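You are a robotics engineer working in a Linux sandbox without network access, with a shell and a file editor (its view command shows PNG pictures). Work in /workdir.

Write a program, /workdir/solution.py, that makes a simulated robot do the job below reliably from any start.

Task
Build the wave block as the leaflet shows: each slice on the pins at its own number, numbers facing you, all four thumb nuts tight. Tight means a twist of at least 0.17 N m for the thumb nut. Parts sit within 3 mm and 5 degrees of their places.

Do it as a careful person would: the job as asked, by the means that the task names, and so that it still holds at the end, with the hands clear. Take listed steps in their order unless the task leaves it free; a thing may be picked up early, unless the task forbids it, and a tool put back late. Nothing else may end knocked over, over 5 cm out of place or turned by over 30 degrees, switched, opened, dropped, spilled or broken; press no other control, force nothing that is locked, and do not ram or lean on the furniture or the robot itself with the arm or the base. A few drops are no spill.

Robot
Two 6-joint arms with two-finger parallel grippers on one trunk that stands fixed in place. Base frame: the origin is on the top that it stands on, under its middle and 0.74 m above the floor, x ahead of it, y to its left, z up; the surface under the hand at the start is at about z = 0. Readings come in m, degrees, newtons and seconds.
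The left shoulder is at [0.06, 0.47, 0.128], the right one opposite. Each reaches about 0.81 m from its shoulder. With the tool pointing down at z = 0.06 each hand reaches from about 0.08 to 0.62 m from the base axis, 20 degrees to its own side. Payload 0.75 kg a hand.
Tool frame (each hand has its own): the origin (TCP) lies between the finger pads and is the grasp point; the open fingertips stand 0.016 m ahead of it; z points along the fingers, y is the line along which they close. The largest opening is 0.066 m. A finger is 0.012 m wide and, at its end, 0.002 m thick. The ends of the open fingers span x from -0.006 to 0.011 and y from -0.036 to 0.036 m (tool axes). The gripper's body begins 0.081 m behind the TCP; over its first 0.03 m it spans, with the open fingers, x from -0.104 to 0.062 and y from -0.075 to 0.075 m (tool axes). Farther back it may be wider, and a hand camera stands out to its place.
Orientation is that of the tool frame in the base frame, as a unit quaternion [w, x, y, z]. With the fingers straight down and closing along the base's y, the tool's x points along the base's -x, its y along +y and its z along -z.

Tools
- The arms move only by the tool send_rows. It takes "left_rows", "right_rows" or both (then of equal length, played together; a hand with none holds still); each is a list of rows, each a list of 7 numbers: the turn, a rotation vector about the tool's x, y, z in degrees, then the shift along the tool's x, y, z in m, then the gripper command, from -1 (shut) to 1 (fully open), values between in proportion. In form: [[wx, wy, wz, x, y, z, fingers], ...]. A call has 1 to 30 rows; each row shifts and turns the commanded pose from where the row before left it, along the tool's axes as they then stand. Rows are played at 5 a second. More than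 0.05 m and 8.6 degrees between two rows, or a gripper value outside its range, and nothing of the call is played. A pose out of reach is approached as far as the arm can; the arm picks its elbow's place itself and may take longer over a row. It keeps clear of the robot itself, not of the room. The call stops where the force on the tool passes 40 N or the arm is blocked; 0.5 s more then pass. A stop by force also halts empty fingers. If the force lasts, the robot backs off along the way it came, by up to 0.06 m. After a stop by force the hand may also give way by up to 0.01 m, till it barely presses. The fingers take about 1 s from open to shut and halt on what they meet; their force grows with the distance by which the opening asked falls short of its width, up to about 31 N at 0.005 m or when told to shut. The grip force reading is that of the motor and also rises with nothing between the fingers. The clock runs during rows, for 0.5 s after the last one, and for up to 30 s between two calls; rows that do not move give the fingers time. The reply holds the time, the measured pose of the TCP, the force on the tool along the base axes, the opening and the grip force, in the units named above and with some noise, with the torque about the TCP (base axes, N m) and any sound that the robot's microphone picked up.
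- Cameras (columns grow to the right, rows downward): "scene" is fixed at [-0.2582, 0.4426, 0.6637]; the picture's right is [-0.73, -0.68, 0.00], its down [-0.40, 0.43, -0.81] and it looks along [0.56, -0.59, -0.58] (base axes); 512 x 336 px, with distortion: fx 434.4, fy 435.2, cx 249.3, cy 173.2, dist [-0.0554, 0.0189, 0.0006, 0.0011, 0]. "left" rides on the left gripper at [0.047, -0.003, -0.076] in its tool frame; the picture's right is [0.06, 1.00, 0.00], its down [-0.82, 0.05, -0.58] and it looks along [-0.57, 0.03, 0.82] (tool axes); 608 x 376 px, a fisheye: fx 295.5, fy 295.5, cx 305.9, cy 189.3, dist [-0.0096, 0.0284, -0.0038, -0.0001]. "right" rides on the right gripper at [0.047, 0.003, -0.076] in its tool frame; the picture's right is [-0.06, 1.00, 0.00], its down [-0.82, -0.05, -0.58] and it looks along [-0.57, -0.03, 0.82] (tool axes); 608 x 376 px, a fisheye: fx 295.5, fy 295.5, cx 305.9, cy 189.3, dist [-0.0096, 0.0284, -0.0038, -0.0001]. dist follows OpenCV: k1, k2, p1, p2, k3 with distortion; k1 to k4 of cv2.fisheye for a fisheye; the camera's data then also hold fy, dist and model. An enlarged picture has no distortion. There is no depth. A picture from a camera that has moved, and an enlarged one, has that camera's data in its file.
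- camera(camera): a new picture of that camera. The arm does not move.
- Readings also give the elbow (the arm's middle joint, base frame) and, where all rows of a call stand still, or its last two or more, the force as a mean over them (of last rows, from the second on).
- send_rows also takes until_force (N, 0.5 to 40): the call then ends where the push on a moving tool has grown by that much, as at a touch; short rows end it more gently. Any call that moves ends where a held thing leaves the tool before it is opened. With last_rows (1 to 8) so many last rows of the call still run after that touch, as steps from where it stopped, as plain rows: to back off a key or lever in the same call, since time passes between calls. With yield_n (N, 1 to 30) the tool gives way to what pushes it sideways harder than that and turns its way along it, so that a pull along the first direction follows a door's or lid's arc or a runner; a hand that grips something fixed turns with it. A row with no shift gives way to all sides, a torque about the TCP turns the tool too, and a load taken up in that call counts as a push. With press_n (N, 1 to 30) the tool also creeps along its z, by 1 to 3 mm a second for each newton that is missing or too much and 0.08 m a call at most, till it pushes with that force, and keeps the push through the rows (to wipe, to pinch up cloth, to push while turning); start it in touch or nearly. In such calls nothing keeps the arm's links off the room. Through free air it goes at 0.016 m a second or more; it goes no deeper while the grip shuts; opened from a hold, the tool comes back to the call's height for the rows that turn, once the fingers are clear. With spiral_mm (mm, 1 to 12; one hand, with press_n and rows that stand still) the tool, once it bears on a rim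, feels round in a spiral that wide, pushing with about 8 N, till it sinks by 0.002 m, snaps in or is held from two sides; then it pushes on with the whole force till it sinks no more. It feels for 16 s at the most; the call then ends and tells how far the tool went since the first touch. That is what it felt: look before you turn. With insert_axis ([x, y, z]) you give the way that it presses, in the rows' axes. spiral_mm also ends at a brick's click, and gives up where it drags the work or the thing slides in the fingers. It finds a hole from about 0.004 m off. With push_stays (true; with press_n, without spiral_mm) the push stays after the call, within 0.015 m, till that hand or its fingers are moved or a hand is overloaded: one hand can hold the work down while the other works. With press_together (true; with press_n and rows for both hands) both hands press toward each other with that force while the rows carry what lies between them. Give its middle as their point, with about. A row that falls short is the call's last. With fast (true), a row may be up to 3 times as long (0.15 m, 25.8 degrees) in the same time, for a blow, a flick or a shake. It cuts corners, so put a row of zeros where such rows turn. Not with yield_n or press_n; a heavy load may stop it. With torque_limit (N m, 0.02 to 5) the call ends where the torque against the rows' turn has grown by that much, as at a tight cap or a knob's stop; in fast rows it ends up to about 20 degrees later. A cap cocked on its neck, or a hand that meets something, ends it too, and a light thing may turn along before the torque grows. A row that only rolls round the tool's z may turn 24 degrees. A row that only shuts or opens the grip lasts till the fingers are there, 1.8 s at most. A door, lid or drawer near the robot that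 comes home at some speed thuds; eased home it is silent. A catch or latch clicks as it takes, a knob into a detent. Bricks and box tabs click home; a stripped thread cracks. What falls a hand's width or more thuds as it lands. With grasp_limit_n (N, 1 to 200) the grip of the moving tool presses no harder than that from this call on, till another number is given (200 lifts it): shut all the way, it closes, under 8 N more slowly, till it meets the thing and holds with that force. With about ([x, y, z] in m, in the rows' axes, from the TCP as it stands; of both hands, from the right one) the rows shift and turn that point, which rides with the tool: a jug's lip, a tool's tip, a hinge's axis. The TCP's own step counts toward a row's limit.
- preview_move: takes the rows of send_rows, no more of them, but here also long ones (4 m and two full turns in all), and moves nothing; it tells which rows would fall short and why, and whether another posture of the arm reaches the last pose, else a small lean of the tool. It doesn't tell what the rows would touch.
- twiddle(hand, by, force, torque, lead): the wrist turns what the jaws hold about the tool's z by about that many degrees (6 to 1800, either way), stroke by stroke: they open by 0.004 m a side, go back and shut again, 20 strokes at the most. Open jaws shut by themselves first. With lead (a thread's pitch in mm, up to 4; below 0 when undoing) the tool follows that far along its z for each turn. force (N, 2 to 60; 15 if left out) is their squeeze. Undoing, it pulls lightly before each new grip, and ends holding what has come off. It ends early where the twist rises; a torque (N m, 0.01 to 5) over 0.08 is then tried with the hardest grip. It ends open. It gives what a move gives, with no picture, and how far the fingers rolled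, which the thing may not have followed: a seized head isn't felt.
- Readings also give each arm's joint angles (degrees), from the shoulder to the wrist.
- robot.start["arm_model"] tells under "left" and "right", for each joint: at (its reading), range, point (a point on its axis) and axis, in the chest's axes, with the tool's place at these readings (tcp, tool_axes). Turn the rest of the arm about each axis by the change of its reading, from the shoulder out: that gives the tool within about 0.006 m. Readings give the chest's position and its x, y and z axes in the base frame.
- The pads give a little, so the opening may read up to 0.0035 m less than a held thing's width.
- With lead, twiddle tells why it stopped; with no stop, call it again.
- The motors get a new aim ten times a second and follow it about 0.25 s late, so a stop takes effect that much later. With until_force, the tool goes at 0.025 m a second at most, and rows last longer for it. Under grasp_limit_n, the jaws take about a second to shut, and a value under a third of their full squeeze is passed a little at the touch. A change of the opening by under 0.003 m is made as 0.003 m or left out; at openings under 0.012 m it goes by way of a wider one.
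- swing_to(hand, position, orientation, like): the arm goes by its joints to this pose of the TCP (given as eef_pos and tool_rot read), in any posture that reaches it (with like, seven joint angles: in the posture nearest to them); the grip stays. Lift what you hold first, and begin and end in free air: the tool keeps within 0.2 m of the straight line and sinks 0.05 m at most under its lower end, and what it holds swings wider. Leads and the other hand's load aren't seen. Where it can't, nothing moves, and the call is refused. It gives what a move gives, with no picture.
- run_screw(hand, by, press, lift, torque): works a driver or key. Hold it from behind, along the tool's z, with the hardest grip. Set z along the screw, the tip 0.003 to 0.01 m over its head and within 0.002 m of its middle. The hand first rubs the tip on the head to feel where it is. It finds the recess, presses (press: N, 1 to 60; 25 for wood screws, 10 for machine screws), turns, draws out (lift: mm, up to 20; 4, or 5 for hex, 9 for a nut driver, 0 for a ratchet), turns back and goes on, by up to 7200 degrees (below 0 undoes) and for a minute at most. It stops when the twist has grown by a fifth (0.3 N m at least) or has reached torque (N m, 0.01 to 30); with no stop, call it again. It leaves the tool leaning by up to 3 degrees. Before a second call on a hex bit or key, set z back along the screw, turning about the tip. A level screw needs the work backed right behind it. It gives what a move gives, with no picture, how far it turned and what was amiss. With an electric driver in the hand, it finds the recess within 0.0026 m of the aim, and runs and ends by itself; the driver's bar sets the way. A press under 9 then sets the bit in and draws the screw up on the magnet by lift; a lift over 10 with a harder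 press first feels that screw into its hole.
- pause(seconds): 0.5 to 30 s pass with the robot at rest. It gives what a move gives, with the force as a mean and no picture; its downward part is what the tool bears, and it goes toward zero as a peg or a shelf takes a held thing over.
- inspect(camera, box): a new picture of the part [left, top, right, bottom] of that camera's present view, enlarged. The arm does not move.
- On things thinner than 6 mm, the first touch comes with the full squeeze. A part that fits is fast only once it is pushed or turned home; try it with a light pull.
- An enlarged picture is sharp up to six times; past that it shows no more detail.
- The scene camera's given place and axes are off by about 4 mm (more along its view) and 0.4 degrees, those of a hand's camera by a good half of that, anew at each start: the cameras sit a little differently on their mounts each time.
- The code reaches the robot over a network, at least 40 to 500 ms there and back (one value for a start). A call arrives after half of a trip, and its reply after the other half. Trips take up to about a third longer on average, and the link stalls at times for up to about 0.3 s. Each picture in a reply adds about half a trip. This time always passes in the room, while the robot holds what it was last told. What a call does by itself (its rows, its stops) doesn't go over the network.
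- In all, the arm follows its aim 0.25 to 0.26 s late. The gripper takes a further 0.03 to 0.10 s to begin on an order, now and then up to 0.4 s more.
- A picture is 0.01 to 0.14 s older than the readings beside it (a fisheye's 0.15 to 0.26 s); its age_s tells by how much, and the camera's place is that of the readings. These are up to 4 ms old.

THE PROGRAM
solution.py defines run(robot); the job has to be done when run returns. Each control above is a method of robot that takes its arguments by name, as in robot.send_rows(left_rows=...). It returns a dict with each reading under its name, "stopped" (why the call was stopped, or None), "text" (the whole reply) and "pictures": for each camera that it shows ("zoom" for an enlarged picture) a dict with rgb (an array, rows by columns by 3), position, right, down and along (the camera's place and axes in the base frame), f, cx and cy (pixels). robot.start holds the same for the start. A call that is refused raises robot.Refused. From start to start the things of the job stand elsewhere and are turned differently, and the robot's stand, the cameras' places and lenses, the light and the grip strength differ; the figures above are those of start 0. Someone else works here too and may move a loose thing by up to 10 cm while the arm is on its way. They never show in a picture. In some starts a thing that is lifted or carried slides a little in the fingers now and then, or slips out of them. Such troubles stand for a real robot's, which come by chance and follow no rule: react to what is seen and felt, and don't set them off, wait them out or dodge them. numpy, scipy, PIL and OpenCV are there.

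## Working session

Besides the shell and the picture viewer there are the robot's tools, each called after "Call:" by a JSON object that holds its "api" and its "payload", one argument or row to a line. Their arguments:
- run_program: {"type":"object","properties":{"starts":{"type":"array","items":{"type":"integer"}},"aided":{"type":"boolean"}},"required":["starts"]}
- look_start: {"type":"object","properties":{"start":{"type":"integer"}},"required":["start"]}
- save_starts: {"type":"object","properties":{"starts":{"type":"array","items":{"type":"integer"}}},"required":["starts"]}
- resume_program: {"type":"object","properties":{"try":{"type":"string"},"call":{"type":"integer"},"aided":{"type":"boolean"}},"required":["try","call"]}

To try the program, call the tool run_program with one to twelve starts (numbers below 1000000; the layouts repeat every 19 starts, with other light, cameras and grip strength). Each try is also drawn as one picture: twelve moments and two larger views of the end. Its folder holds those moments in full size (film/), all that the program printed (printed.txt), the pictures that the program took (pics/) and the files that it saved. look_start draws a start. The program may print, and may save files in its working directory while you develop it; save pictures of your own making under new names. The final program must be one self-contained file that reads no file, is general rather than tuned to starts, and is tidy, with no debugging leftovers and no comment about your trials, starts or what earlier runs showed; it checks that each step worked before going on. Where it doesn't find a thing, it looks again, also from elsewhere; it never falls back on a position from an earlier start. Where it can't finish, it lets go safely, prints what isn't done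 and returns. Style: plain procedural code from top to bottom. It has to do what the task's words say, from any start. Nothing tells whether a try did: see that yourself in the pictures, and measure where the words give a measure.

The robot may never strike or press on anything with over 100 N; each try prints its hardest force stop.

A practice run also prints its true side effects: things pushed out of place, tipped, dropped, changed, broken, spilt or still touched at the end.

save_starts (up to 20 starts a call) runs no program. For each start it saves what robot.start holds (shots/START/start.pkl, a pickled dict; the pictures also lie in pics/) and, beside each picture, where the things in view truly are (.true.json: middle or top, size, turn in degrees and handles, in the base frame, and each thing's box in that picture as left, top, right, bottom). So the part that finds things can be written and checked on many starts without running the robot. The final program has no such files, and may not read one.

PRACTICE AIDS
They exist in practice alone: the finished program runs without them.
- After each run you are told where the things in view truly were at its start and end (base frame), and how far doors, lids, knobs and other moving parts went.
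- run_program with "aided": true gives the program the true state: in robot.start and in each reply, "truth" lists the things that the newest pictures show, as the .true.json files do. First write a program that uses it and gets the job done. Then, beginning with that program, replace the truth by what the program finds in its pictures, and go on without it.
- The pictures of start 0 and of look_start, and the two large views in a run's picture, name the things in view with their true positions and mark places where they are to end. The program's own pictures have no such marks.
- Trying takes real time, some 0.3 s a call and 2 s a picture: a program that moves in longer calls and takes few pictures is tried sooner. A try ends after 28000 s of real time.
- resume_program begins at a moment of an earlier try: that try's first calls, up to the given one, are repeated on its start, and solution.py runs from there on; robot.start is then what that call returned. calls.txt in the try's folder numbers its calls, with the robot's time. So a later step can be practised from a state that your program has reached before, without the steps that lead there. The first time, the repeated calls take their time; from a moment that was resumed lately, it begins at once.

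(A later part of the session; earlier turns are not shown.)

```bash
cd /workdir && cat src/70_plan.py
```

```text
# ---------------------------------------------------------------- choosing grasps

def new_grasp(point, yaw, lean, width, cost, seats):
    """The pads meet the part at this point of its frame; seats tells if it can be put in place like that."""
    axes = pointing(yaw, lean)
    return {"pose": frame(np.array(point) - axes @ PAD, axes), "width": width, "lean": lean, "cost": cost, "seats": seats}


def low_grip(lean):
    """The height at which the pads take a low part, so that the fingertips just stay off what it lies on."""
    return 0.002 + 0.006 * (math.cos(math.radians(lean)) + abs(math.sin(math.radians(lean))))


def tipping_grasps(part):
    """Grasps on a fallen part; those that lean far enough the right way can give it its next quarter turn."""
    (next_up, _, _), (up, point, width) = LIES[part["kind"]][part["lie"] - 1:part["lie"] + 1]
    axes, grasps = np.array([next_up, np.cross(up, next_up), up], float).T, []
    for yaw in range(0, 360, 30 if up[2] else 180):
        for lean in (0, -12, 12, -25, 25, -37, 37, -45, 45, -53, 53):
            tips = lean * {0: 1, 180: -1}.get(yaw, 0) > 30
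            grasp = new_grasp((0, 0, 0), yaw, lean, width, abs(lean) / 100, tips)
            grasps.append(dict(grasp, pose=frame(point, axes) @ grasp["pose"]))
    return grasps


def grasps_of(part):
    grasps, leans = [], (0, -12, 12, -25, 25, -40, 40, -52, 52)
    if part["lie"]:
        grasps = tipping_grasps(part)
    elif part["kind"] == "slice":
        low = WAVE[part["number"] - 1:part["number"] + 1].min() if part["number"] else WAVE.min()
        for lean in leans:
            for height in (0.032, 0.044):
                cost = abs(lean + 12) / 25 + (height - 0.032) * 30
                grasps += [new_grasp((0, 0, height), yaw, lean, 2 * SLICE_HALF_BODY, cost, yaw == 180 and -25 <= lean <= 0)
                           for yaw in (0, 180)]
            grasps += [new_grasp((0, 0, low - 0.016), yaw, lean, 2 * SLICE_HALF_THICKNESS, 1 + abs(lean) / 25, False)
                       for yaw in (90, 270)]
    elif part["kind"] == "spacer":
        grasps = [new_grasp((0, side * y, low_grip(lean)), 180 - side * 90, lean, 2 * SPACER_HALF_WIDTH,
                            abs(lean) / 25 + abs(y - 0.01) * 30, True)
                  for side in (-1, 1) for lean in (*leans, -32, 32) for y in (0, -0.03, 0.024, 0.033)]
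    elif part["kind"] == "bar":
        grasps = [new_grasp((0, y, low_grip(lean)), yaw, lean, 2 * BAR_HALF_WIDTH, abs(lean) / 25 + abs(y) * 60, False)
                  for yaw in (90, 270) for lean in leans for y in (0, -0.02, 0.02)]
    else:
        for yaw in range(0, 360, 15):
            grasps.append(new_grasp(pointing(yaw) @ PAD * [1, 1, 0] + [0, 0, 0.009], yaw, 0, 2 * NUT_RADIUS, 0.0, True))
            grasps += [new_grasp((0, 0, low_grip(lean)), yaw, lean, 2 * NUT_RADIUS, abs(lean) / 25, False)
                       for lean in leans[1:]]
    return grasps


def opening_for(grasp, slack):
    return min(grasp["width"] + 2 * slack, FULL_GAP)


def strain_of(arm, tool):
    """What it costs to work at this pose: near the joints' limits, stretched out, or where it has failed before."""
    joints, above = joints_for(arm, tool, 3.0), joints_for(arm, raised(tool, 0.045))
    if joints is None or above is None or above[2] < 22 or tool[2, 2] > -0.5:
        return np.inf
    spare = np.minimum(joints - JOINT_LOW, JOINT_HIGH - joints).min()
    failures = sum(np.abs(joints - failed).max() < 6 for failed in arm["failures"])
    return max(0.0, 1 - spare / 20) + max(0.0, 52 - joints[2]) / 4 + abs(joints[5]) / 300 + abs(joints[3]) / 90 + 3 * failures


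def rate_grasps(job, arm, part, pose, grasps, slack, bodies, least=0.0025):
    """The cost of each grasp on the part at this pose, with the fingers open by slack; inf where it won't do."""
    tools, own = [pose @ grasp["pose"] for grasp in grasps], [(part["shape"]["solids"], pose)]
    costs = np.array([grasp["cost"] + strain_of(arm, tool) for grasp, tool in zip(grasps, tools)])
    for gap in {opening_for(grasp, slack) for grasp in grasps}:
        chosen = [index for index in np.nonzero(costs < np.inf)[0] if opening_for(grasps[index], slack) == gap]
        if chosen:
            poses, skin = [tools[index] for index in chosen], hand_skin(job, gap)
            room, low = clearances(job, poses, skin, bodies)
            fits = (room > least) & (low > 0.0015) & (distances(carried(poses, skin), own).min(1) > 0.6 * slack)
            fits &= distances(carried(poses, job["palm skin"]), job["room"][:1], 0.03).min(1) > TRAVEL_ROOM + 0.008
            costs[chosen] += np.where(fits, 5 * np.clip(1 - room / 0.012, 0, 1) ** 2, np.inf)
    return costs


def free_spots(job, part, lie, bodies):
    """Poses on the bare table for setting the part down to lie like this, with a cost for each place."""
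    grid = level_grid(0.12, 0.5, -0.46, 0.3, 0, 0.02).reshape(-1, 3)
    yaws = {"nut": [0], "bar": [0, -20, 20], "spacer": range(0, 180, 15)}.get(None if part["lie"] else part["kind"], range(0, 360, 30))
    rest = rest_of(part["shape"], LIES[part["kind"]][lie][0])
    reach = np.max([np.linalg.norm((grid - arm["shoulder"])[:, :2], axis=1) for arm in job["arms"].values()], axis=0)
    outline = carry(rest, part["shape"]["skin"])
    outline = outline[outline[:, 2] < 0.008]
    grid_room = distances(grid + [0, 0, 0.005], bodies + job["room"], 0.06)
    spots = []
    for yaw in yaws:
        poses = [upright(x, y, 0, yaw) for x, y, _ in grid[grid_room > 0.02]]
        room = clearances(job, poses, outline + [0, 0, 0.002], bodies)[0]
        costs = np.maximum(reach - 0.5, 0)[grid_room > 0.02] * 12 + (0.06 - grid_room[grid_room > 0.02]) * 40
        spots += [(cost, pose @ rest) for cost, pose, free in zip(costs, poses, room) if free > 0.012]
    return sorted(spots, key=lambda spot: spot[0])


def poses_between(start, end, pace):
    shift, angle = apart(start, end)
    count = int(max(shift / pace, angle / 3.0)) + 1
    return [blend(start, end, (index + 1) / count) for index in range(count)]


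def over_seat(job, part, goal):
    """The pose from which a part is lowered onto its goal: over its pins or studs, and a little off the slices."""
    aside = {"slice": (0.003, 0, 0), "bar": (0, math.copysign(0.006, carry(inverse(job["plate"]), goal[:3, 3])[1]), 0)}
    return frame(job["plate"][:3, :3] @ aside.get(part["kind"], (0, 0, 0))) @ raised(goal, ENTRY[part["kind"]] + 0.013)


def bar_way(job, part, start, end, bodies):
    """A bar's poses up, across and down to the end, high enough to clear everything; or None."""
    stations = [levelled(start)] + poses_between(levelled(start), levelled(end), 0.02)
    heights, needs = np.arange(0.035, 0.2, 0.015), []
    for index, station in enumerate(stations):
        room = clearances(job, [raised(station, height) for height in heights], part["shape"]["skin"], bodies)[0]
        if room[-1] < TRAVEL_ROOM:
            return None
        gone = min(index, len(stations) - 1 - index) * 0.02
        needs.append(max([min(0.035 + gone, TRAVEL_HEIGHT), *(heights[room < TRAVEL_ROOM] + 0.015)]))
    needs = np.array([start[2, 3]] + needs + [end[2, 3]])
    needs = np.max([needs[:-2], needs[1:-1], needs[2:]], axis=0)
    needs = np.minimum(np.maximum.accumulate(needs), np.maximum.accumulate(needs[::-1])[::-1])
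    corners = [start] + [raised(station, need) for station, need in zip(stations, needs)]
    way = [pose for first, second in zip(corners, corners[1:]) for pose in poses_between(first, second, 0.021)]
    return way + way[-1:] + poses_between(way[-1], end, 0.012)


def left_end_first(pose):
    return pose if pose[1, 1] > 0 else pose @ upright(0, 0, 0, 180)


def rate_pair(job, part, pose, goal, slack, bodies):
    """The cost of taking a bar from this pose to its goal by both ends, and each hand's grasp for it."""
    pose, total, chosen, way = left_end_first(pose), 0.0, {}, None
    for hand, side in zip(HANDS, (1, -1)):
        arm = job["arms"][hand]
        grasps = [new_grasp((0, side * (STUD_X + 0.002), low_grip(lean)), 180 + side * 90, lean, 2 * BAR_HALF_WIDTH,
                            abs(lean + 5) / 25, True) for lean in (12, 0, -12, -25, -40)]
        costs = rate_grasps(job, arm, part, pose, grasps, slack, bodies)
        if costs.min() < np.inf:
            costs += rate_grasps(job, arm, part, goal, grasps, SEAT_SLACK, bodies)
            way = way or bar_way(job, part, pose, over_seat(job, part, goal), bodies)
        for index in np.nonzero(costs < np.inf)[0]:
            tools = [step @ grasps[index]["pose"] for step in way or ()]
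            path = [joints_for(arm, tool, 2.0) for tool in tools]
            if (not way or any(joints is None or joints[2] < 27 for joints in path)
                    or clearances(job, tools, hand_skin(job, 2 * BAR_HALF_WIDTH), bodies)[0].min() < 0.003):
                costs[index] = np.inf
        total, chosen[hand] = total + costs.min(), grasps[costs.argmin()]
        if total == np.inf:
            break
    return total, chosen


def plan_strokes(job, arm, seat, bodies):
    """The longest stroke that the open fingers have room for round a nut's seat: its cost, first pose and angle."""
    bearing = math.degrees(math.atan2(*(seat[:2, 3] - arm["shoulder"][:2])[::-1]))
    tools = [frame(seat[:3, 3] + [0, 0, NUT_TOOL_HEIGHT], pointing(bearing - angle)) for angle in range(-150, 151, 5)]
    room = clearances(job, tools, hand_skin(job, NUT_GAP), bodies)[0]
    sideways = clearances(job, [raised(tool, 0.005) for tool in tools], hand_skin(job, NUT_GAP), bodies)[0]
    for least in (0.003, 0.001):
        for stroke in STROKES:
            count = stroke // 5 + 3
            starts = [first for first in range(len(tools) - count) if room[first:first + count].min() > least]
            if starts:
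                first = max(starts, key=lambda first: sideways[first:first + count].min() - 1e-5 * abs(first + count / 2 - 30))
                return strain_of(arm, tools[first + count // 2]) + 45 / stroke, tools[first], stroke
    return np.inf, None, 0


def rate_seats(job, arm, part, goal, grasps, bodies):
    """The cost of each grasp for putting the part in its place with one hand."""
    costs, seating = np.full(len(grasps), np.inf), [index for index, grasp in enumerate(grasps) if grasp["seats"]]
    if part["kind"] == "nut" and not part["lie"]:
        costs[seating] = plan_strokes(job, arm, goal, bodies)[0]
    elif seating:
        costs[seating] = rate_grasps(job, arm, part, goal, [grasps[index] for index in seating], SEAT_SLACK, bodies)
    return costs


def plan_move(job, part, goals, slack, direct=True):
    """How to get the part to one of its goals: the hands' grasps, and the goal or a spot on the way; or None."""
    arms, grasps, bodies = job["arms"], grasps_of(part), bodies_of(resting(job), part)
    picks, seats, plans, way = {}, {}, [(np.inf, {})], "tip" if part["lie"] else "seat"
    if part["lie"]:
        goals = [spot for _, spot in free_spots(job, part, part["lie"] - 1, bodies)[:48]]
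    for hand, arm in arms.items():
        picks[hand] = rate_grasps(job, arm, part, part["pose"], grasps, slack, bodies)
        costs = np.array([rate_seats(job, arm, part, goal, grasps, bodies) for goal in goals])
        seats[hand], total = costs.min(0), picks[hand] + costs
        row, index = np.unravel_index(total.argmin(), total.shape)
        plans.append((total[row, index], {"grasps": {hand: grasps[index]}, "goal": goals[row], "way": way}))
    least = min(costs.min() for costs in seats.values())
    if part["kind"] == "bar":
        part["pose"], least = left_end_first(part["pose"]), 2.0
        cost, pair = rate_pair(job, part, part["pose"], goals[0], slack, bodies)
        plans.append((cost, {"grasps": pair, "goal": goals[0], "way": "seat"}))
    plans = plans if direct else plans[:1]
    if min(costs.min() for costs in picks.values()) + min(least, 50.0) + REGRASP_COST < min(plan[0] for plan in plans):
        plans += plans_by_table(job, part, goals[0], grasps, bodies, picks, seats)
    cost, plan = min(plans, key=lambda plan: plan[0])
    note('plan', name_of(part), part['pose'][:2,3], 'cost', float(cost), *([plan['way'], plan['goal'][:2,3], [(h, g['lean'], round(g['width']*1000)) for h,g in plan['grasps'].items()]] if plan else []))
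    return dict(plan, part=part, slack=slack) if cost < np.inf else None


def cheapest_grasp(job, part, spot, grasps, bodies, costs):
    """The best of the grasps that have a finite cost for a hand so far, when used at the spot too."""
    best = np.inf, None
    for hand, own in costs.items():
        chosen = [index for index in np.argsort(own)[:14] if own[index] < np.inf]
        if chosen:
            total = own[chosen] + rate_grasps(job, job["arms"][hand], part, spot, [grasps[index] for index in chosen],
                                              PICK_SLACK, bodies, 0.005)
            if total.min() < best[0]:
                best = total.min(), {hand: grasps[chosen[total.argmin()]]}
    return best


def plans_by_table(job, part, goal, grasps, bodies, picks, seats):
    """Ways that set the part down first: where it can be taken for seating, or at least taken anew."""
    plans, complete = [], 0
    for spot_cost, spot in free_spots(job, part, part["lie"], bodies)[:500]:
        if complete >= 25:
            break
        if apart(spot, part["pose"])[0] < 0.015 and apart(spot, part["pose"])[1] < 20:
            continue
        if part["kind"] == "bar":
            second = rate_pair(job, part, spot, goal, PICK_SLACK, bodies)[0]
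        else:
            second = cheapest_grasp(job, part, spot, grasps, bodies, seats)[0]
        if second == np.inf and len(plans) >= 25:
            continue
        first, chosen = cheapest_grasp(job, part, spot, grasps, bodies, picks)
        if first < np.inf:
            complete += second < np.inf
            plans.append((REGRASP_COST + spot_cost + first + min(second, 50.0),
                          {"grasps": chosen, "goal": spot, "way": "table"}))
    return plans


def plan_slide(job, part, slack):
    """A grasp anywhere on a bar that lies too close to things, and a freer pose to slide it to; or None."""
    bodies, pose = bodies_of(resting(job), part), part["pose"]
    grasps = [new_grasp((0, y, low_grip(lean)), yaw, lean, 2 * BAR_HALF_WIDTH, abs(lean) / 25 + abs(y) * 5, False)
              for yaw in (90, 270) for lean in (0, -12, 12, -25, 25) for y in np.linspace(-0.156, 0.156, 13)]
    picks = {hand: rate_grasps(job, arm, part, pose, grasps, slack, bodies) for hand, arm in job["arms"].items()}
    outline = part["shape"]["skin"][part["shape"]["skin"][:, 2] > 0.008]
    plans = [(np.inf, None)]
    for across in (-0.03, -0.015, 0.015, 0.03):
        for along in (0.0, -0.04, 0.04):
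            way = poses_between(pose, pose @ frame((across, along, 0)), 0.005)
            room = clearances(job, [pose] + way, outline, bodies)[0]
            if room.min() > min(room[0], 0.004) - 0.001 and room[-1] > room[0] + 0.004:
                cost, chosen = cheapest_grasp(job, part, way[-1], grasps, bodies, picks)
                plans.append((cost + 300 * (0.02 - room[-1]) + 10 * abs(along),
                              {"part": part, "grasps": chosen, "goal": way[-1], "way": "slide", "slack": slack}))
    cost, plan = min(plans, key=lambda plan: plan[0])
    note('slide', cost, plan and [(plan['goal']-pose)[:2,3], [(h, g['lean'], g['pose'][1,3]) for h,g in plan['grasps'].items()]])
    return plan if cost < np.inf else None


def seat_of(kind, index):
    """Where a part belongs, in the plate's frame; index counts the places of its kind."""
    if kind == "slice":
        return frame((pin_x(index + 1), 0, PLATE_HEIGHT))
    if kind == "spacer":
        return frame(((-STUD_X, STUD_X)[index], 0, PLATE_HEIGHT))
    if kind == "bar":
        return upright(0, (-ROW_HALF_SPACING, ROW_HALF_SPACING)[index], PLATE_HEIGHT + FOOT_HEIGHT, 90)
    x, y = ((-1, -1), (1, 1), (-1, 1), (1, -1))[index]
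    return frame((x * STUD_X, y * ROW_HALF_SPACING, PLATE_HEIGHT + 2 * FOOT_HEIGHT))


def goals_of(job, kind, index):
    """The poses in the room at which a part sits on its place."""
    return [job["plate"] @ seat_of(kind, index) @ upright(0, 0, 0, yaw) for yaw in ([0, 180] if kind == "spacer" else [0])]


def parts_for(job, kind, index):
    """The loose parts that fit a place, the handiest first."""
    parts = loose_parts(job, kind)
    if kind == "slice" or not parts:
        return [part for part in parts if part["number"] == index + 1] or [part for part in parts if part["lie"]]
    seats = [goals_of(job, kind, later)[0][:2, 3] for later in range(index, KIT[kind])][:len(parts)]
    first = linear_sum_assignment([[np.sum((part["pose"][:2, 3] - seat) ** 2) for part in parts] for seat in seats])[1][0]
    return parts[first:] + parts[:first]


def plan_next(job, kind, index):
    """The next move toward filling a place; if the part is hemmed in, a neighbour goes first. None if there is none."""
    parts, goals = parts_for(job, kind, index), goals_of(job, kind, index)
    for slack in (PICK_SLACK, TIGHT_SLACK):
        for part in parts:
            plan = plan_move(job, part, goals, slack)
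            if plan:
                return plan
    for part in parts:
        plan = plan_slide(job, part, TIGHT_SLACK) if kind == "bar" else None
        if plan:
            return plan
        outline = carry(part["pose"], part["shape"]["skin"])
        gaps = [(distances(outline, bodies_of([other]), 0.08).min(), other) for other in loose_parts(job) if other is not part]
        for gap, other in sorted(gaps, key=lambda near: near[0]):
            later = goals_of(job, other["kind"], (other["number"] or KIT[other["kind"]]) - 1)
            plan = plan_move(job, other, later, TIGHT_SLACK, direct=False) if gap < 0.06 else None
            if plan:
                return plan
    return None
```

```bash
cd /workdir && cat src/75_handle.py src/80_nuts.py
```

```text
# ---------------------------------------------------------------- taking and setting down

def lookout(job, arm, tool):
    """A clear pose behind a grasp from which the camera sees what the fingers will meet, or None."""
    skin, bodies = hand_skin(job, FULL_GAP), bodies_of(resting(job))
    for back in (0.03, 0.0, 0.06):
        for height in np.arange(max(0.04 - back, 0.0), 0.2, 0.01):
            path = way_up(arm, tool, tool[2, 3] - back * tool[2, 2] + height, back)
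            if path and clearances(job, [tool_at(arm, path[-1])], skin, bodies)[0][0] > TRAVEL_ROOM + 0.001:
                return tool_at(arm, path[-1])
    return None


def refit(job, view, part):
    """Fit a loose part anew; returns how well the view bears it out, or None if it shows too little of it."""
    blockers = bodies_of(job["parts"] + job["fixtures"], part)
    guess = slid_to_ends(job, [view], part, at_rest(part), blockers)
    whole = len(visible_edges(dict(view, clear=np.ones_like(view["clear"])), part["shape"], guess, ())[0])
    fit = fit_pose([view], part["shape"], guess, level_spread(guess, 4, 3), blockers, (9, 6, 4, 2.5, 1.5, 1.5))
    note('  refit', name_of(part), (fit['pose'][:3,3]-at_rest(part)[:3,3])*1000, yaw_of(inverse(guess)@fit['pose']), fit['support'], fit['count'], whole)
    if fit["count"] < max(25, (0.2 if part["kind"] == "bar" else 0.35) * whole):
        return None
    if fit["support"] > SEEN:
        part["pose"] = fit["pose"]
    return fit["support"]


def is_misread(job, view, part):
    """Whether this view shows another number on a slice, or shows it the other way round."""
    scores = number_scores(job, view, part["pose"], bodies_of(resting(job), part))
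    note('  number', part['number'], scores[part['number'] - 1, 0], 'best', int(scores.argmax()) // 2 + 1, int(scores.argmax()) % 2, np.sort(scores.ravel())[-2:])
    return scores.max() > max(0.6, scores[part["number"] - 1, 0] + 0.15)


def observe(job, hand, focus):
    """Look at a part and the loose ones around it; returns whether it is there as it was thought to be."""
    view = look(job, hand)
    clear_clutter(job, [view])
    for part in loose_parts(job):
        if part is not focus and apart(part["pose"], focus["pose"])[0] < 0.12:
            support = refit(job, view, part)
            part["doubtful"] |= support is not None and support < 0.6 * GONE
    support = refit(job, view, focus)
    focus["doubtful"] = support is None or support <= SEEN
    if focus["number"] and not focus["doubtful"] and is_misread(job, view, focus):
        focus["doubtful"] = focus["misread"] = True
    return not focus["doubtful"]


def reach_for(job, part, grasps, slack):
    """Bring the open fingers round a part, looking on the way; returns its pose as each hand sees it, or None."""
    arms, seen = job["arms"], {}
    for hand, grasp in grasps.items():
        arms[hand]["grip"] = grip_for(opening_for(grasp, slack) + 0.02)
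        above = lookout(job, arms[hand], part["pose"] @ grasp["pose"])
        if above is None or travel(job, hand, above) or not observe(job, hand, part):
            return None
        seen[hand] = part["pose"]
    for hand, grasp in grasps.items():
        arms[hand]["grip"], part["pose"] = grip_for(opening_for(grasp, slack)), seen[hand]
        if travel(job, hand, raised(seen[hand] @ grasp["pose"], 0.0025), careful=True):
            return None
        support = refit(job, look(job, hand), part)
        part["doubtful"] = support is not None and support < GONE
        if part["doubtful"] or apart(seen[hand] @ grasp["pose"], part["pose"] @ grasp["pose"])[0] > 0.008:
            return None
        seen[hand] = part["pose"]
    settle(job, {hand: seen[hand] @ grasp["pose"] for hand, grasp in grasps.items()}, 0.0015, 0.7, 3)
    return seen


def is_holding(arm):
    return arm["grasp"]["width"] - 0.006 < arm["gap"] < arm["grasp"]["width"] + 0.002


def pick(job, part, grasps, slack):
    """Take the part with each hand that has a grasp; returns whether all of them hold it."""
    make_way_for(job, next(iter(grasps)))
    seen = reach_for(job, part, grasps, slack)
    if not seen:
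        return False
    set_gap(job, grasps, 0.0)
    for hand, grasp in grasps.items():
        slip = step_of(inverse(job["arms"][hand]["pose"]) @ seen[hand] @ grasp["pose"])
        job["arms"][hand].update(held=part, grasp=grasp, hold=pose_of(slip * [1, 0, 1, 0, 1, 0]) @ inverse(grasp["pose"]))
        note('gripped', name_of(part), hand, job['arms'][hand]['gap']*1000, grasp['width']*1000, slip/spread(1,1))
    if not all(is_holding(job["arms"][hand]) for hand in grasps):
        let_go(job, grasps, slack)
        part["doubtful"] = True
    return not part["doubtful"]


def let_go(job, hands, slack):
    for hand in hands:
        job["arms"][hand]["held"] = None
        gap = opening_for(job["arms"][hand]["grasp"], slack)
    set_gap(job, hands, gap)


def held_pose(arm):
    return arm["pose"] @ arm["hold"]


def check_hold(job, hand, view):
    """Fit the held part in a view of its hand, as it may have slid between the pads; returns whether it was seen."""
    arm, blockers = job["arms"][hand], bodies_of(resting(job))
    hold = inverse(view["tool"]) @ slid_to_ends(job, [view], arm["held"], view["tool"] @ arm["hold"], blockers)
    pads, closing = carry(inverse(hold), PAD), np.abs(hold[1, :3])
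    shape, sigma = shape_about(arm["held"]["shape"], pads), spread(3.0 - 1.5 * closing, 0.7 + 2.3 * closing)
    slides = [(0, 0, 0)] + [(x, z, angle) for z in (0, 0.007) for x in (0, -0.005, 0.005) for angle in (0, -7, 7)][1:]
    best = {"support": 0.0}
    for x, z, angle in slides:
        slid = frame(PAD + [x, 0, z], turn("y", angle)) @ frame(-PAD) @ hold @ frame(pads)
        fit = fit_pose([view], shape, view["tool"] @ slid, sigma, blockers, (10, 8, 6, 4, 2.5, 1.5, 1.5))
        if fit["support"] > best["support"] + 0.04:
            best = fit
        if best["support"] > 0.6:
            break
    note('  hold', *([step_of(inverse(view['tool'] @ arm['hold'] @ frame(pads)) @ best['pose'])/spread(1,1), best['support'], best['count'], (x, z, angle)] if 'pose' in best else ['unseen']))
    if best["support"] < SEEN:
        return False
    arm["hold"] = inverse(view["tool"]) @ best["pose"] @ frame(-pads)
    arm["held"]["pose"] = held_pose(arm)
    return True


def carry_to(job, hands, goal, careful):
    """Take what one hand or both hold to a pose, over whatever is in the way; returns why not, or None."""
    arms = [job["arms"][hand] for hand in hands]
    if len(arms) == 1:
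        return travel(job, arms[0]["hand"], goal @ inverse(arms[0]["hold"]), careful)
    start = blend(held_pose(arms[0]), held_pose(arms[1]), 0.5)
    way = bar_way(job, arms[0]["held"], start, goal, bodies_of(resting(job)))
    paths = {arm["hand"]: [joints_for(arm, pose @ inverse(start) @ arm["pose"], -3.0) for pose in way or ()] for arm in arms}
    if not way or any(joints is None for path in paths.values() for joints in path):
        return "no clear way"
    return play(job, paths, still=1)


def lead(job, goals, height, pace=0.006, **options):
    """Take what the hands hold straight to this height over its goal as each hand knows it."""
    return glide(job, {hand: raised(goal, height) @ inverse(job["arms"][hand]["hold"]) for hand, goal in goals.items()},
                 pace, **options)


def height_over(arm, goal):
    """How high the held part is over its goal, at the place where this hand grips it."""
    return arm["pose"][2, 3] - (goal @ inverse(arm["hold"]))[2, 3]


def put_down(job, hands, spot):
    """Set what the hands hold on the table; returns whether it got there."""
    part, goals = job["arms"][hands[0]]["held"], dict.fromkeys(hands, spot)
    if carry_to(job, hands, raised(spot, 0.018), False):
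        return False
    for hand in hands:
        check_hold(job, hand, look(job, hand))
    if lead(job, goals, 0.007, still=1) or lead(job, goals, -0.002, 0.004, free=False):
        return False
    note('put', name_of(part), (part['pose'][:3,3]-spot[:3,3])*1000, job['arms'][hands[0]]['force'])
    let_go(job, hands, PICK_SLACK)
    part["pose"], part["rest"] = lying_like(part["pose"], spot), spot
    return True


def slide(job, hands, spot):
    """Slide what the hands hold over the table to a spot; returns whether it got there."""
    part = job["arms"][hands[0]]["held"]
    stop = lead(job, dict.fromkeys(hands, spot), 0.0, 0.005, free=False)
    let_go(job, hands, TIGHT_SLACK)
    part["pose"] = at_rest(part)
    return not stop


# ---------------------------------------------------------------- seating

def work_shape(job):
    """The plate with the slices, spacers and bars that sit on it, as one shape."""
    shape = dict(job["shapes"]["plate"])
    for part in job["parts"]:
        if part["place"] is not None and part["kind"] != "nut":
            own, place = part["shape"], part["place"]
            shape["points"] = np.vstack([shape["points"], carry(place, own["points"][::2])])
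            shape["tangents"] = np.vstack([shape["tangents"], own["tangents"][::2] @ place[:3, :3].T])
            shape["solids"] = shape["solids"] + [solid_of(carry(place, solid["corners"])) for solid in own["solids"]]
    return shape


def local_plate(job, view):
    """The plate's pose as this view shows it, which takes out the arm's errors at this place."""
    blockers = bodies_of([part for part in job["parts"] if part["place"] is None or part["kind"] == "nut"])
    fit = fit_pose([view], work_shape(job), job["plate"], spread((3, 3, 1.5), 0.3), blockers, (8, 6, 4, 2.5, 1.5, 1.5))
    note('  plate', step_of(inverse(job['plate'])@fit['pose'])/spread(1,1), fit['support'], fit['count'])
    return fit["pose"] if fit["support"] > 0.4 else job["plate"]


def meet_pins(job, hands, place):
    """Sight the held part and its place, and lower it till it bears on its pins or has entered them.

    Returns the pose at which it will sit as each hand sees it, or None if the hands were stopped.
    """
    goals, entry = {}, ENTRY[job["arms"][hands[0]]["held"]["kind"]]
    for hand in hands:
        view = look(job, hand)
        check_hold(job, hand, view)
        goals[hand] = local_plate(job, view) @ place
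    for height in (0.007, 0.003):
        if lead(job, goals, entry + height, still=1):
            return None
        note('  off', *[step_of(inverse(goals[h] @ inverse(job['arms'][h]['hold']) @ frame(PAD)) @ job['arms'][h]['pose'] @ frame(PAD))/spread(1,1) for h in hands])
    stop = lead(job, goals, entry - 0.0055, 0.003, free=False)
    note('  enter', *[(1000 * (height_over(job['arms'][h], goals[h]) - entry), *job['arms'][h]['force']) for h in hands])
    return None if stop else goals


def feel_down(job, hand, force, width):
    """Press down and feel round in a spiral this wide (m) till what the hand holds sinks onto its pins."""
    arm = job["arms"][hand]
    reply = job["robot"].send_rows(**{hand + "_rows": [[0.0] * 6 + [arm["grip"]]] * 3}, press_n=force,
                                   spiral_mm=1000 * width, insert_axis=[float(value) for value in -arm["aim"][2, :3]])
    note('  spiral', reply['t'], reply['text'][reply['text'].find('tool went'):][:75].replace('\n',' '))
    take_readings(job, reply)
    lose_aim(arm)


def lower_onto(job, hands, place):
    """Lower the held slice, spacer or bar onto its pins or studs; returns whether it is seen to be down."""
    arms, goals = [job["arms"][hand] for hand in hands], meet_pins(job, hands, place)
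    if not goals:
        return False
    entered = ENTRY[arms[0]["held"]["kind"]] - 0.0025
    for arm in arms:
        if height_over(arm, goals[arm["hand"]]) > entered:
            feel_down(job, arm["hand"], *((8, 0.004) if len(arms) == 1 else (6, 0.003)))
    if not all(height_over(arm, goals[arm["hand"]]) < entered and is_holding(arm) for arm in arms):
        return False
    below = {arm["hand"]: raised(held_pose(arm), -height_over(arm, goals[arm["hand"]])) for arm in arms}
    lead(job, below, -0.003, 0.005, free=False)
    note('  down', *[(1000 * height_over(job['arms'][h], goals[h]), *job['arms'][h]['force']) for h in hands])
    for hand in hands:
        check_hold(job, hand, look(job, hand))
    return all(height_over(arm, goals[arm["hand"]]) < 0.005 and is_holding(arm) for arm in arms)


def lift_off(job, hands, place):
    """Raise the held part straight off its pins for another go; returns whether the hands still have it."""
    arms = [job["arms"][hand] for hand in hands]
    if not all(is_holding(arm) for arm in arms):
        return False
    height = (job["plate"] @ place)[2, 3] + ENTRY[arms[0]["held"]["kind"]] + 0.012
    stop = lead(job, {arm["hand"]: raised(held_pose(arm), -held_pose(arm)[2, 3]) for arm in arms}, height, still=1)
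    return not stop and all(is_holding(arm) and held_pose(arm)[2, 3] > height - 0.007 for arm in arms)


def is_seated(job, view, part, place, slack=0.0035):
    """Whether the view shows the part on its place; a view from above tells its height only within slack (m)."""
    goal = local_plate(job, view) @ place
    fit = fit_pose([view], part["shape"], goal, spread(2, 2), bodies_of(job["parts"] + job["fixtures"], part))
    note('  seated', name_of(part), step_of(inverse(goal) @ fit['pose'])/spread(1,1), fit['support'], fit['count'])
    shift = fit["pose"][:3, 3] - goal[:3, 3]
    return (fit["count"] >= 20 and fit["support"] > 0.4 and np.linalg.norm(shift[:2]) < 0.003
            and abs(shift[2]) < slack and apart(goal, fit["pose"])[1] < 4)


def seat(job, hands, place):
    """Put the held slice, spacer or bar on its place in the plate's frame; returns whether it sits there."""
    part = job["arms"][hands[0]]["held"]
    if carry_to(job, hands, over_seat(job, part, job["plate"] @ place), True):
        return False
    for _ in range(4):
        if lower_onto(job, hands, place):
            break
        if not lift_off(job, hands, place):
            return False
    else:
        return False
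    let_go(job, hands, SEAT_SLACK)
    part["pose"], part["place"] = job["plate"] @ place, place
    for hand in hands:
        rise(job, hand, 0.06)
    if not all(is_seated(job, look(job, hand), part, place) for hand in hands):
        part["place"] = None
    return part["place"] is not None


# ---------------------------------------------------------------- the thumb nuts

def start_thread(job, hand, place, stroke, feel):
    """Set the held nut on its stud and give it a first turn; returns its seat's middle if a pull shows that it holds."""
    arm, goals = job["arms"][hand], meet_pins(job, [hand], place)
    if not goals:
        return None
    if feel or height_over(arm, goals[hand]) > ENTRY["nut"] + 0.0002:
        feel_down(job, hand, 6, 0.003)
        lead(job, {hand: held_pose(arm)}, -0.001, 0.003, free=False)
    before = held_pose(arm)
    if height_over(arm, goals[hand]) > ENTRY["nut"] + 0.003 or roll(job, hand, stroke, 0.0, 12) or not is_holding(arm):
        return None
    after = held_pose(arm)
    lead(job, {hand: after}, 0.007, 0.004, free=False)
    risen = held_pose(arm)[2, 3] - after[2, 3]
    note('  pulled', risen*1000, (after[:3,3]-before[:3,3])*1000, (after[:3,3]-goals[hand][:3,3])*1000, arm['force'], arm['gap'])
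    if risen > 0.002 and check_hold(job, hand, look(job, hand)):
        risen = height_over(arm, goals[hand]) - ENTRY["nut"] + 0.002
    return np.append((before + after)[:2, 3] / 2, goals[hand][2, 3]) if risen <= 0.002 and is_holding(arm) else None


def find_on_stud(job, hand, nut, place):
    """Look whether a nut that has left the fingers sits on its stud; returns its seat's middle if so."""
    job["arms"][hand]["held"] = None
    set_gap(job, [hand], NUT_GAP)
    rise(job, hand, 0.03)
    view = look(job, hand)
    goal = local_plate(job, view) @ place
    fit = fit_pose([view], nut["shape"], raised(goal, 0.005), spread((1, 1, 3), 1), bodies_of(resting(job), nut))
    shift = fit["pose"][:3, 3] - goal[:3, 3]
    note('  on stud', shift*1000, fit['support'], fit['count'])
    return goal[:3, 3] if fit["support"] > 0.55 and np.linalg.norm(shift[:2]) < 0.002 else None


def wind_back(job, hand, tool):
    """Open the fingers and bring them back to the start of the stroke, centred on the nut; returns whether they are."""
    arm = job["arms"][hand]
    joints = joints_for(arm, tool, -5.0)
    roll(job, hand, joints[5] - arm["joints"][5], NUT_GAP, 24)
    if apart(arm["pose"], tool)[0] > 0.003 or not arm["aim known"]:
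        settle(job, {hand: tool}, 0.0015, 1.0, 3)
        play(job, {hand: [joints, joints]})
    elif apart(arm["pose"], tool)[0] > 0.0016:
        play(job, {hand: [joints, joints]})
    note('  back', (arm['pose'][:3,3]-tool[:3,3])*1000, arm['joints'][5]-joints[5])
    return apart(arm["pose"], tool)[0] < 0.005


def try_twist(job, hand):
    """Grip the nut and turn it on in small steps till it is firm or the pads slip; returns the twist that it bore."""
    arm, twists, borne = job["arms"][hand], [0.0, 0.0], 0.0
    for _ in range(13):
        if roll(job, hand, 4, 0.0, 4) or not is_holding(arm):
            break
        twists.append(arm["torque"][2])
        borne = max(borne, min(twists[-3:]), FIRM * (min(twists[-2:]) > FIRM))
        note('   twist', arm['joints'][5], arm['torque'], arm['force'], arm['gap']*1000, arm['pose'][:3,3]*1000)
        if borne >= FIRM or borne > TIGHT and twists[-1] < borne - 0.08:
            break
    return borne


def tighten(job, nut, snug):
    """Turn a nut on its thread, stroke by stroke, till it is tight, and take the hand off it."""
    hand, tool, stroke = nut["turning"]
    arm, misses, nut["tight"] = job["arms"][hand], 0, False
    for _ in range(3600 // stroke):
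        if not wind_back(job, hand, tool):
            misses += 1
        elif snug:
            twist = try_twist(job, hand)
            nut["tight"], snug = twist > TIGHT, twist > SNUG
        else:
            snug = bool(roll(job, hand, stroke, 0.0, 12, torque_limit=SNUG))
            nut["turned"] += stroke
            note('  stroke', arm['joints'][5], arm['gap']*1000, (arm['pose'][:3,3]-tool[:3,3])*1000, arm['torque'][2])
        misses += arm["gap"] < 2 * NUT_RADIUS - 0.006
        if nut["tight"] or misses >= 3:
            break
    roll(job, hand, -2, NUT_GAP, 24)
    rise(job, hand, 0.06)
    nut["doubtful"] = nut["turned"] < LEAST_TURN or not is_seated(job, look(job, hand), nut, nut["place"], 0.007)
    checkpoint(job, 'tightened')


def screw_on(job, hand, place):
    """Put the held nut on its stud and tighten it; returns whether it has taken its thread."""
    arm = job["arms"][hand]
    nut, middle = arm["held"], None
    _, tool, stroke = plan_strokes(job, arm, job["plate"] @ place, bodies_of(resting(job)))
    if not stroke:
        return False
    place = frame(place[:3, 3], turn("z", yaw_of(inverse(job["plate"]) @ tool @ arm["hold"])))
    note('nut', hand, 'stroke', stroke, joints_for(arm, tool))
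    for attempt in range(3):
        if carry_to(job, [hand], over_seat(job, nut, job["plate"] @ place), True):
            return False
        middle = start_thread(job, hand, place, stroke, attempt > 0)
        if middle is not None or not lift_off(job, [hand], place):
            break
    if middle is None and not is_holding(arm):
        middle = find_on_stud(job, hand, nut, place)
    if middle is None:
        return False
    arm["held"] = None
    tool = frame(middle + [0, 0, NUT_TOOL_HEIGHT], tool[:3, :3])
    nut.update(pose=job["plate"] @ place, place=place, turning=(hand, tool, stroke), turned=stroke)
    checkpoint(job, 'threaded')
    tighten(job, nut, False)
    return True


def go_over(job, nut):
    """Come back to a nut that is on its stud and try it once more, as its neighbours may have eased it."""
    hand, tool, stroke = nut["turning"]
    arm, middle = job["arms"][hand], tool @ frame(rotation=turn("z", stroke / 2))
    make_way_for(job, hand)
    arm["grip"] = grip_for(NUT_GAP + 0.004)
    if travel(job, hand, raised(middle, NUT_HEIGHT + 0.004), careful=True):
        return
    settle(job, {hand: raised(middle, NUT_HEIGHT + 0.004)}, 0.0015, 1.0, 3)
    if not glide(job, {hand: middle}, 0.006, still=1):
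        tighten(job, nut, True)
```

```bash
cd /workdir && cat src/85_recover.py src/89_job.py; cat t50.py; cat ev.sh
```

```text
# ---------------------------------------------------------------- looking again

def viewpoints_for(job, point):
    """Up to four hands and clear poses that show a point on the table, from sides that differ."""
    target, bodies, skin, options = np.append(point[:2], 0.01), bodies_of(resting(job)), hand_skin(job, FULL_GAP), []
    for hand, arm in job["arms"].items():
        x, y, _ = target - arm["shoulder"]
        for yaw in math.degrees(math.atan2(y, x)) + np.arange(-90, 91, 30):
            for lean in (30, 15, 0, -15, -30, -45):
                tool = viewpoint(target, yaw, lean, 0.28)
                joints, eye = joints_for(arm, tool, 4.0), camera_at(arm, tool)["pose"][:3, 3]
                if (joints is not None and joints[2] > 30 and clearances(job, [tool], skin, bodies)[0][0] > TRAVEL_ROOM
                        and not hidden(target[None], eye, bodies_of(job["fixtures"][1:]) + job["room"])[0]):
                    cost = 0.3 * np.linalg.norm((eye - target)[:2]) + 0.15 * math.hypot(x, y)
                    options.append((hand, tool, np.append(eye, 0.04 * tool[:2, 0]), cost))
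    chosen = []
    for _ in range(min(4, len(options))):
        chosen.append(max(options, key=lambda one: min([0.13] + [np.linalg.norm(one[2] - two[2]) for two in chosen]) - one[3]))
    return sorted((option[:2] for option in chosen), key=lambda option: option[0])


def look_around(job, point):
    """Views of a place on the table from several sides."""
    views = []
    for hand, tool in viewpoints_for(job, point):
        make_way_for(job, hand)
        job["arms"][hand]["grip"] = 1.0
        if not travel(job, hand, tool):
            views.append(look(job, hand))
    return views


def search_again(job, point, views):
    """Check the parts that were around a point against new views, and find the ones that are missing."""
    for part in loose_parts(job):
        if np.linalg.norm(part["pose"][:2, 3] - point[:2]) < 0.15:
            others = [other for other in job["parts"] if other is not part and not other["doubtful"]]
            blockers = bodies_of(others + job["fixtures"])
            pose, support, fits = fit_in_views(job, views, part, at_rest(part), blockers, level_spread(part["pose"], 3, 3))
            note('  again', name_of(part), support, len(fits), (pose[:3,3]-part['pose'][:3,3])*1000)
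            if support > 0.6 and not part["misread"]:
                part["pose"], part["doubtful"] = pose, False
            elif part["doubtful"] or len(fits) > 1 and support < GONE:
                forget(job, part)
    for reach, far in ((0.16, False), (0.3, True)):
        if any(lacking(job["parts"], kind) for kind in KIT):
            area = (point[0] - reach, point[0] + reach, point[1] - reach, point[1] + reach)
            found = search(job, masked(job, views, bodies_of(job["parts"])), area, job["parts"], True)
            note('search_again', point[:2], far, len(views), [(name_of(p), p['lie'], p['pose'][:2,3].round(3).tolist(), round(p['support'],2)) for p in found])
            job["parts"] += [dict(part, doubtful=far, misread=far) for part in found]
    clear_clutter(job, views)
    checkpoint(job, 'again')


def fit_below(job, views, part):
    """The pose at which a part has come to lie right under where it was, maybe aslant on pins or studs; or None."""
    blockers, reach = bodies_of(job["parts"] + job["fixtures"], part), np.abs(part["shape"]["skin"][:, 1]).max()
    guesses = [raised(levelled(part["pose"]), height) @ frame(rotation=turn("x", math.degrees(slope / reach)))
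               for height in np.arange(PLATE_HEIGHT, 0.056, 0.007) for slope in (0, -0.006, 0.006, -0.012, 0.012)]
    fits = [fit_in_views(job, views, part, guess, blockers, spread(4, 4)) for guess in guesses]
    pose, support, _ = max(fits, key=lambda fit: fit[1])
    note('  below', name_of(part), support, step_of(inverse(job['plate']) @ pose)/spread(1,1))
    return pose if support > 0.55 else None


def locate(job, part, place):
    """Look from several sides for a part that has left the fingers: on the place that it was bound for, or elsewhere."""
    point, goal = part["pose"][:2, 3], None if place is None or part["kind"] == "nut" else job["plate"] @ place
    views = look_around(job, point)
    pose = fit_below(job, views, part) if goal is not None and np.linalg.norm(goal[:2, 3] - point) < 0.04 else None
    if pose is None:
        forget(job, part)
        search_again(job, point, views)
        clear_doubts(job)
        find_missing(job, [part["kind"]], point)
    elif np.linalg.norm(carry(pose, part["shape"]["skin"]) - carry(goal, part["shape"]["skin"]), axis=1).max() < 0.005:
        part.update(pose=goal, place=place)
    else:
        part.update(pose=pose, rest=pose)


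def find_missing(job, kinds, near):
    """Look closely at unexplained things, and then all over the table, till no part of these kinds is missing."""
    _, _, sizes, middles = cv2.connectedComponentsWithStats(np.uint8(job["standing"] > 0))
    patches = [middle[::-1] * CLUTTER_CELL + (WORK_AREA[0], WORK_AREA[2])
               for size, middle in zip(sizes[1:, cv2.CC_STAT_AREA], middles[1:]) if size < 600]
    places = [np.array([x, y]) for x in (0.1, 0.28, 0.46) for y in (-0.46, -0.28, -0.1, 0.08, 0.26)]
    patches, places = (sorted(points, key=lambda point: np.linalg.norm(point - near)) for points in (patches, places))
    note('missing', {k: lacking(job['parts'], k) for k in kinds}, np.array(patches))
    for point in patches[:4] + places:
        if not any(lacking(job["parts"], kind) for kind in kinds):
            return
        search_again(job, point, look_around(job, point))
        clear_doubts(job)


def clear_doubts(job):
    """Look again at each loose part that may not be where or what it is thought to be."""
    for _ in range(8):
        points = [part["pose"][:2, 3] for part in loose_parts(job) if part["doubtful"]]
        if points:
            search_again(job, points[0], look_around(job, points[0]))


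# ---------------------------------------------------------------- the job

def new_job(robot):
    arms = {hand: new_arm(robot.start, hand) for hand in HANDS}
    # The very tips may come nearer to what a part lies on than the rest of the hand may come to anything.
    fingers = np.minimum(skin_of(finger_solids(0.0)[2:], 0.007), [1, 1, FINGER_SECTIONS[0, 4] - 0.0025])
    job = {"robot": robot, "arms": arms, "shapes": kit_shapes(), "room": room_bodies(arms),
           "finger skin": fingers, "palm skin": skin_of([box(*limits) for limits in HAND_BOXES], 0.018),
           "plate": None, "parts": [], "fixtures": [], "views": [], "clutter": np.zeros((2, 2), np.float32)}
    take_readings(job, robot.start)
    for hand, arm in arms.items():
        arm["aim"] = aim_for(arm, arm["joints"])
        mount_camera(arm, robot.start["pictures"][hand])
    return job


def look_over(job, hand, distance):
    """Take pictures of the table all round this hand, and sight the plate in each that shows it."""
    make_way_for(job, hand)
    for x, y, yaw, lean in SURVEY[hand]:
        if not travel(job, hand, viewpoint((x, y, 0), yaw, lean, distance)):
            job["views"].append(look(job, hand))
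            sight_plate(job, job["views"][-1])


def survey(job):
    """Look over the table with both hands, learn the arms' errors from the plate and find the parts.

    Returns whether both hands have seen the plate.
    """
    for distance in (0.31, 0.36):
        for hand in ("right", "left"):
            if len(job["arms"][hand]["sightings"]) < 3:
                look_over(job, hand, distance)
    if not all(arm["sightings"] for arm in job["arms"].values()):
        return False
    for view in job["views"]:
        place_view(job["arms"][view["hand"]], view)
    for hand in HANDS:
        learn_table_tone(job, hand)
    leaflet = find_leaflet(job, job["views"])
    job["fixtures"] = [new_part(job, "plate", job["plate"])] + ([leaflet] if leaflet else [])
    job["parts"] = search(job, job["views"], WORK_AREA, [], False)
    map_clutter(job, job["views"])
    note('found', {k: KIT[k]-lacking(job['parts'],k) for k in KIT}, [len(a['sightings']) for a in job['arms'].values()])
    checkpoint(job, 'survey')
    return True


def give_back(job, hands, origin):
    """After a move has failed, set the part back where it was taken; returns whether the hands could do that."""
    arms = [job["arms"][hand] for hand in hands]
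    if not all(arm["held"] for arm in arms):
        return False
    note('FAILED', name_of(arms[0]['held']), [(arm['gap'], arm['pose'][:3,3].round(3).tolist()) for arm in arms])
    checkpoint(job, 'failed')
    for _ in range(3):
        set_gap(job, hands, 0.0)
        if not all(is_holding(arm) for arm in arms):
            break
        if put_down(job, hands, origin):
            return True
    note('LOST', name_of(arms[0]['held']), arms[0]['held']['pose'][:3,3], job['robot'].camera(camera='scene') and 0)
    let_go(job, hands, PICK_SLACK)
    return False


def carry_out(job, plan):
    """Make a planned move, and if it fails, find out where that has left the part."""
    part, hands, way = plan["part"], list(plan["grasps"]), plan["way"]
    if not pick(job, part, plan["grasps"], plan["slack"]):
        note('NOT PICKED', name_of(part), part['doubtful'])
        blame(job, plan, part["pose"])
        return
    origin, place = at_rest(part), inverse(job["plate"]) @ plan["goal"] if way == "seat" else None
    if way == "seat":
        done = screw_on(job, hands[0], place) if part["kind"] == "nut" else seat(job, hands, place)
    else:
        done = (slide if way == "slide" else put_down)(job, hands, plan["goal"])
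    if done and way == "tip":
        part["lie"] -= 1
        part["doubtful"] = part["misread"] = part["kind"] == "slice"
    elif not done:
        blame(job, plan, plan["goal"])
        if not give_back(job, hands, origin):
            part["pose"] = raised(part["pose"], min(0.0, origin[2, 3] + 0.03 - part["pose"][2, 3]))
            locate(job, part, place)


def blame(job, plan, pose):
    """Note that the plan's grasps have failed on the part at this pose, so that others are preferred from now on."""
    for hand, grasp in plan["grasps"].items():
        job["arms"][hand]["failures"].append(solve_joints(job["arms"][hand], pose @ grasp["pose"]))


def install(job, kind, index):
    """Fill a place on the plate with a part of its kind; returns whether that was done."""
    looked_again = False
    for _ in range(16):
        clear_doubts(job)
        if not parts_for(job, kind, index):
            find_missing(job, [kind], job["plate"][:2, 3])
        plan = plan_next(job, kind, index)
        if plan is not None:
            carry_out(job, plan)
        elif looked_again or not parts_for(job, kind, index):
            return False
        else:
            looked_again = True
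            for part in parts_for(job, kind, index):
                part["doubtful"] = part["misread"] = True
        if len(placed_parts(job, kind)) > index:
            checkpoint(job, '%s%d' % (kind, index))
            return True
    return False


def build(job):
    """Follow the leaflet as far as that goes: the slices by their numbers, the spacers, the bars and the nuts."""
    if not survey(job):
        print("The plate with the pins is not to be seen.")
        return
    find_missing(job, KIT, job["plate"][:2, 3])
    for kind, index in [(kind, index) for kind, count in KIT.items() for index in range(count)]:
        if not install(job, kind, index):
            break
    for nut in placed_parts(job, "nut"):
        go_over(job, nut)


def clear_hands(job):
    """Set down what is still held, and take both hands away from the work."""
    holding = [hand for hand, arm in job["arms"].items() if arm["held"]]
    if holding:
        give_back(job, holding, job["arms"][holding[0]]["held"]["rest"])
    for hand, arm in job["arms"].items():
        if travel(job, hand, home_of(arm)):
            rise(job, hand, 0.06)


def left_undone(job):
    missing = {kind: count - len(placed_parts(job, kind)) for kind, count in KIT.items()}
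    nuts = placed_parts(job, "nut")
    return ([f"{count} of the {kind}s not in place" for kind, count in missing.items() if count]
            + ["a nut not tight" for nut in nuts if not nut["tight"]]
            + ["a nut perhaps not all the way down" for nut in nuts if nut["doubtful"]])


def run(robot):
    job = new_job(robot)
    try:
        build(job)
    except robot.Refused as refusal:
        print("The robot refused a call:", refusal)
    clear_hands(job)
    undone = left_undone(job)
    print("Not done: " + "; ".join(undone) + "." if undone else "The wave block is built and its four nuts are tight.")
# dry run of carrying routes for spacers and nuts
exec(open('dev.py').read())
def note(*a): pass
for f in sys.argv[1:]:
    job=pickle.load(open(f,'rb')); job['room']=room_bodies(job['arms']); print('==',f)
    for a in job['arms'].values(): a['failures']=[]; a['held']=None; a['pose']=home_of(a); a['joints']=joints_for(a,a['pose'])
    for kind in ('spacer','bar','nut'):
      for i in range(len(placed_parts(job,kind)),KIT[kind]):
        for it in range(4):
            t=time.time(); pl=plan_next(job,kind,i)
            if pl is None: print('NO PLAN',kind); break
            p=pl['part']
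            if kind!='bar':
                h,g=list(pl['grasps'].items())[0]; a=job['arms'][h]; a['pose']=p['pose']@g['pose']; a['joints']=joints_for(a,a['pose'])
                a.update(held=p,grasp=g,hold=inverse(g['pose']),gap=g['width']); goal=pl['goal']
                if kind=='nut' and pl['way']=='seat':
                    tool=plan_strokes(job,a,goal,bodies_of(resting(job)))[1]; goal=frame(goal[:3,3],turn('z',yaw_of(tool@a['hold'])))
                goal=over_seat(job,p,goal) if pl['way']=='seat' else raised(goal,0.018)
                t=time.time(); r=find_route(job,a,goal@g['pose'])
                print(' ',kind,p['pose'][:2,3],pl['way'],g['lean'],round(time.time()-t,2),r and ' | '.join(' '.join('%d'%(1000*(tool_at(a,j)@a['hold'])[2,3]) for j in leg) for leg in r))
                a['held']=None; a['pose']=home_of(a); a['joints']=joints_for(a,a['pose'])
            p['pose']=pl['goal']
            if pl['way']=='seat': p['place']=inverse(job['plate'])@pl['goal']; break
#!/bin/bash
for d in "$@"; do echo "== $d $(grep -c gripped $d/notes.txt) grips, $(grep -c spiral $d/notes.txt) spirals"; grep "left the tool\|LOST\|FAILED\|NOT PICKED\|no route\|short\|search_again\|missing\|force on\|blocked\|REFUSED\|Error\|found\|cost inf\|slide" $d/notes.txt | sed 's/; the commanded.*//; s/(the readings.*//; s/out of reach, approached as far as the arm can//' | cut -c1-${W:-150} | head -${N:-14}; done
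```

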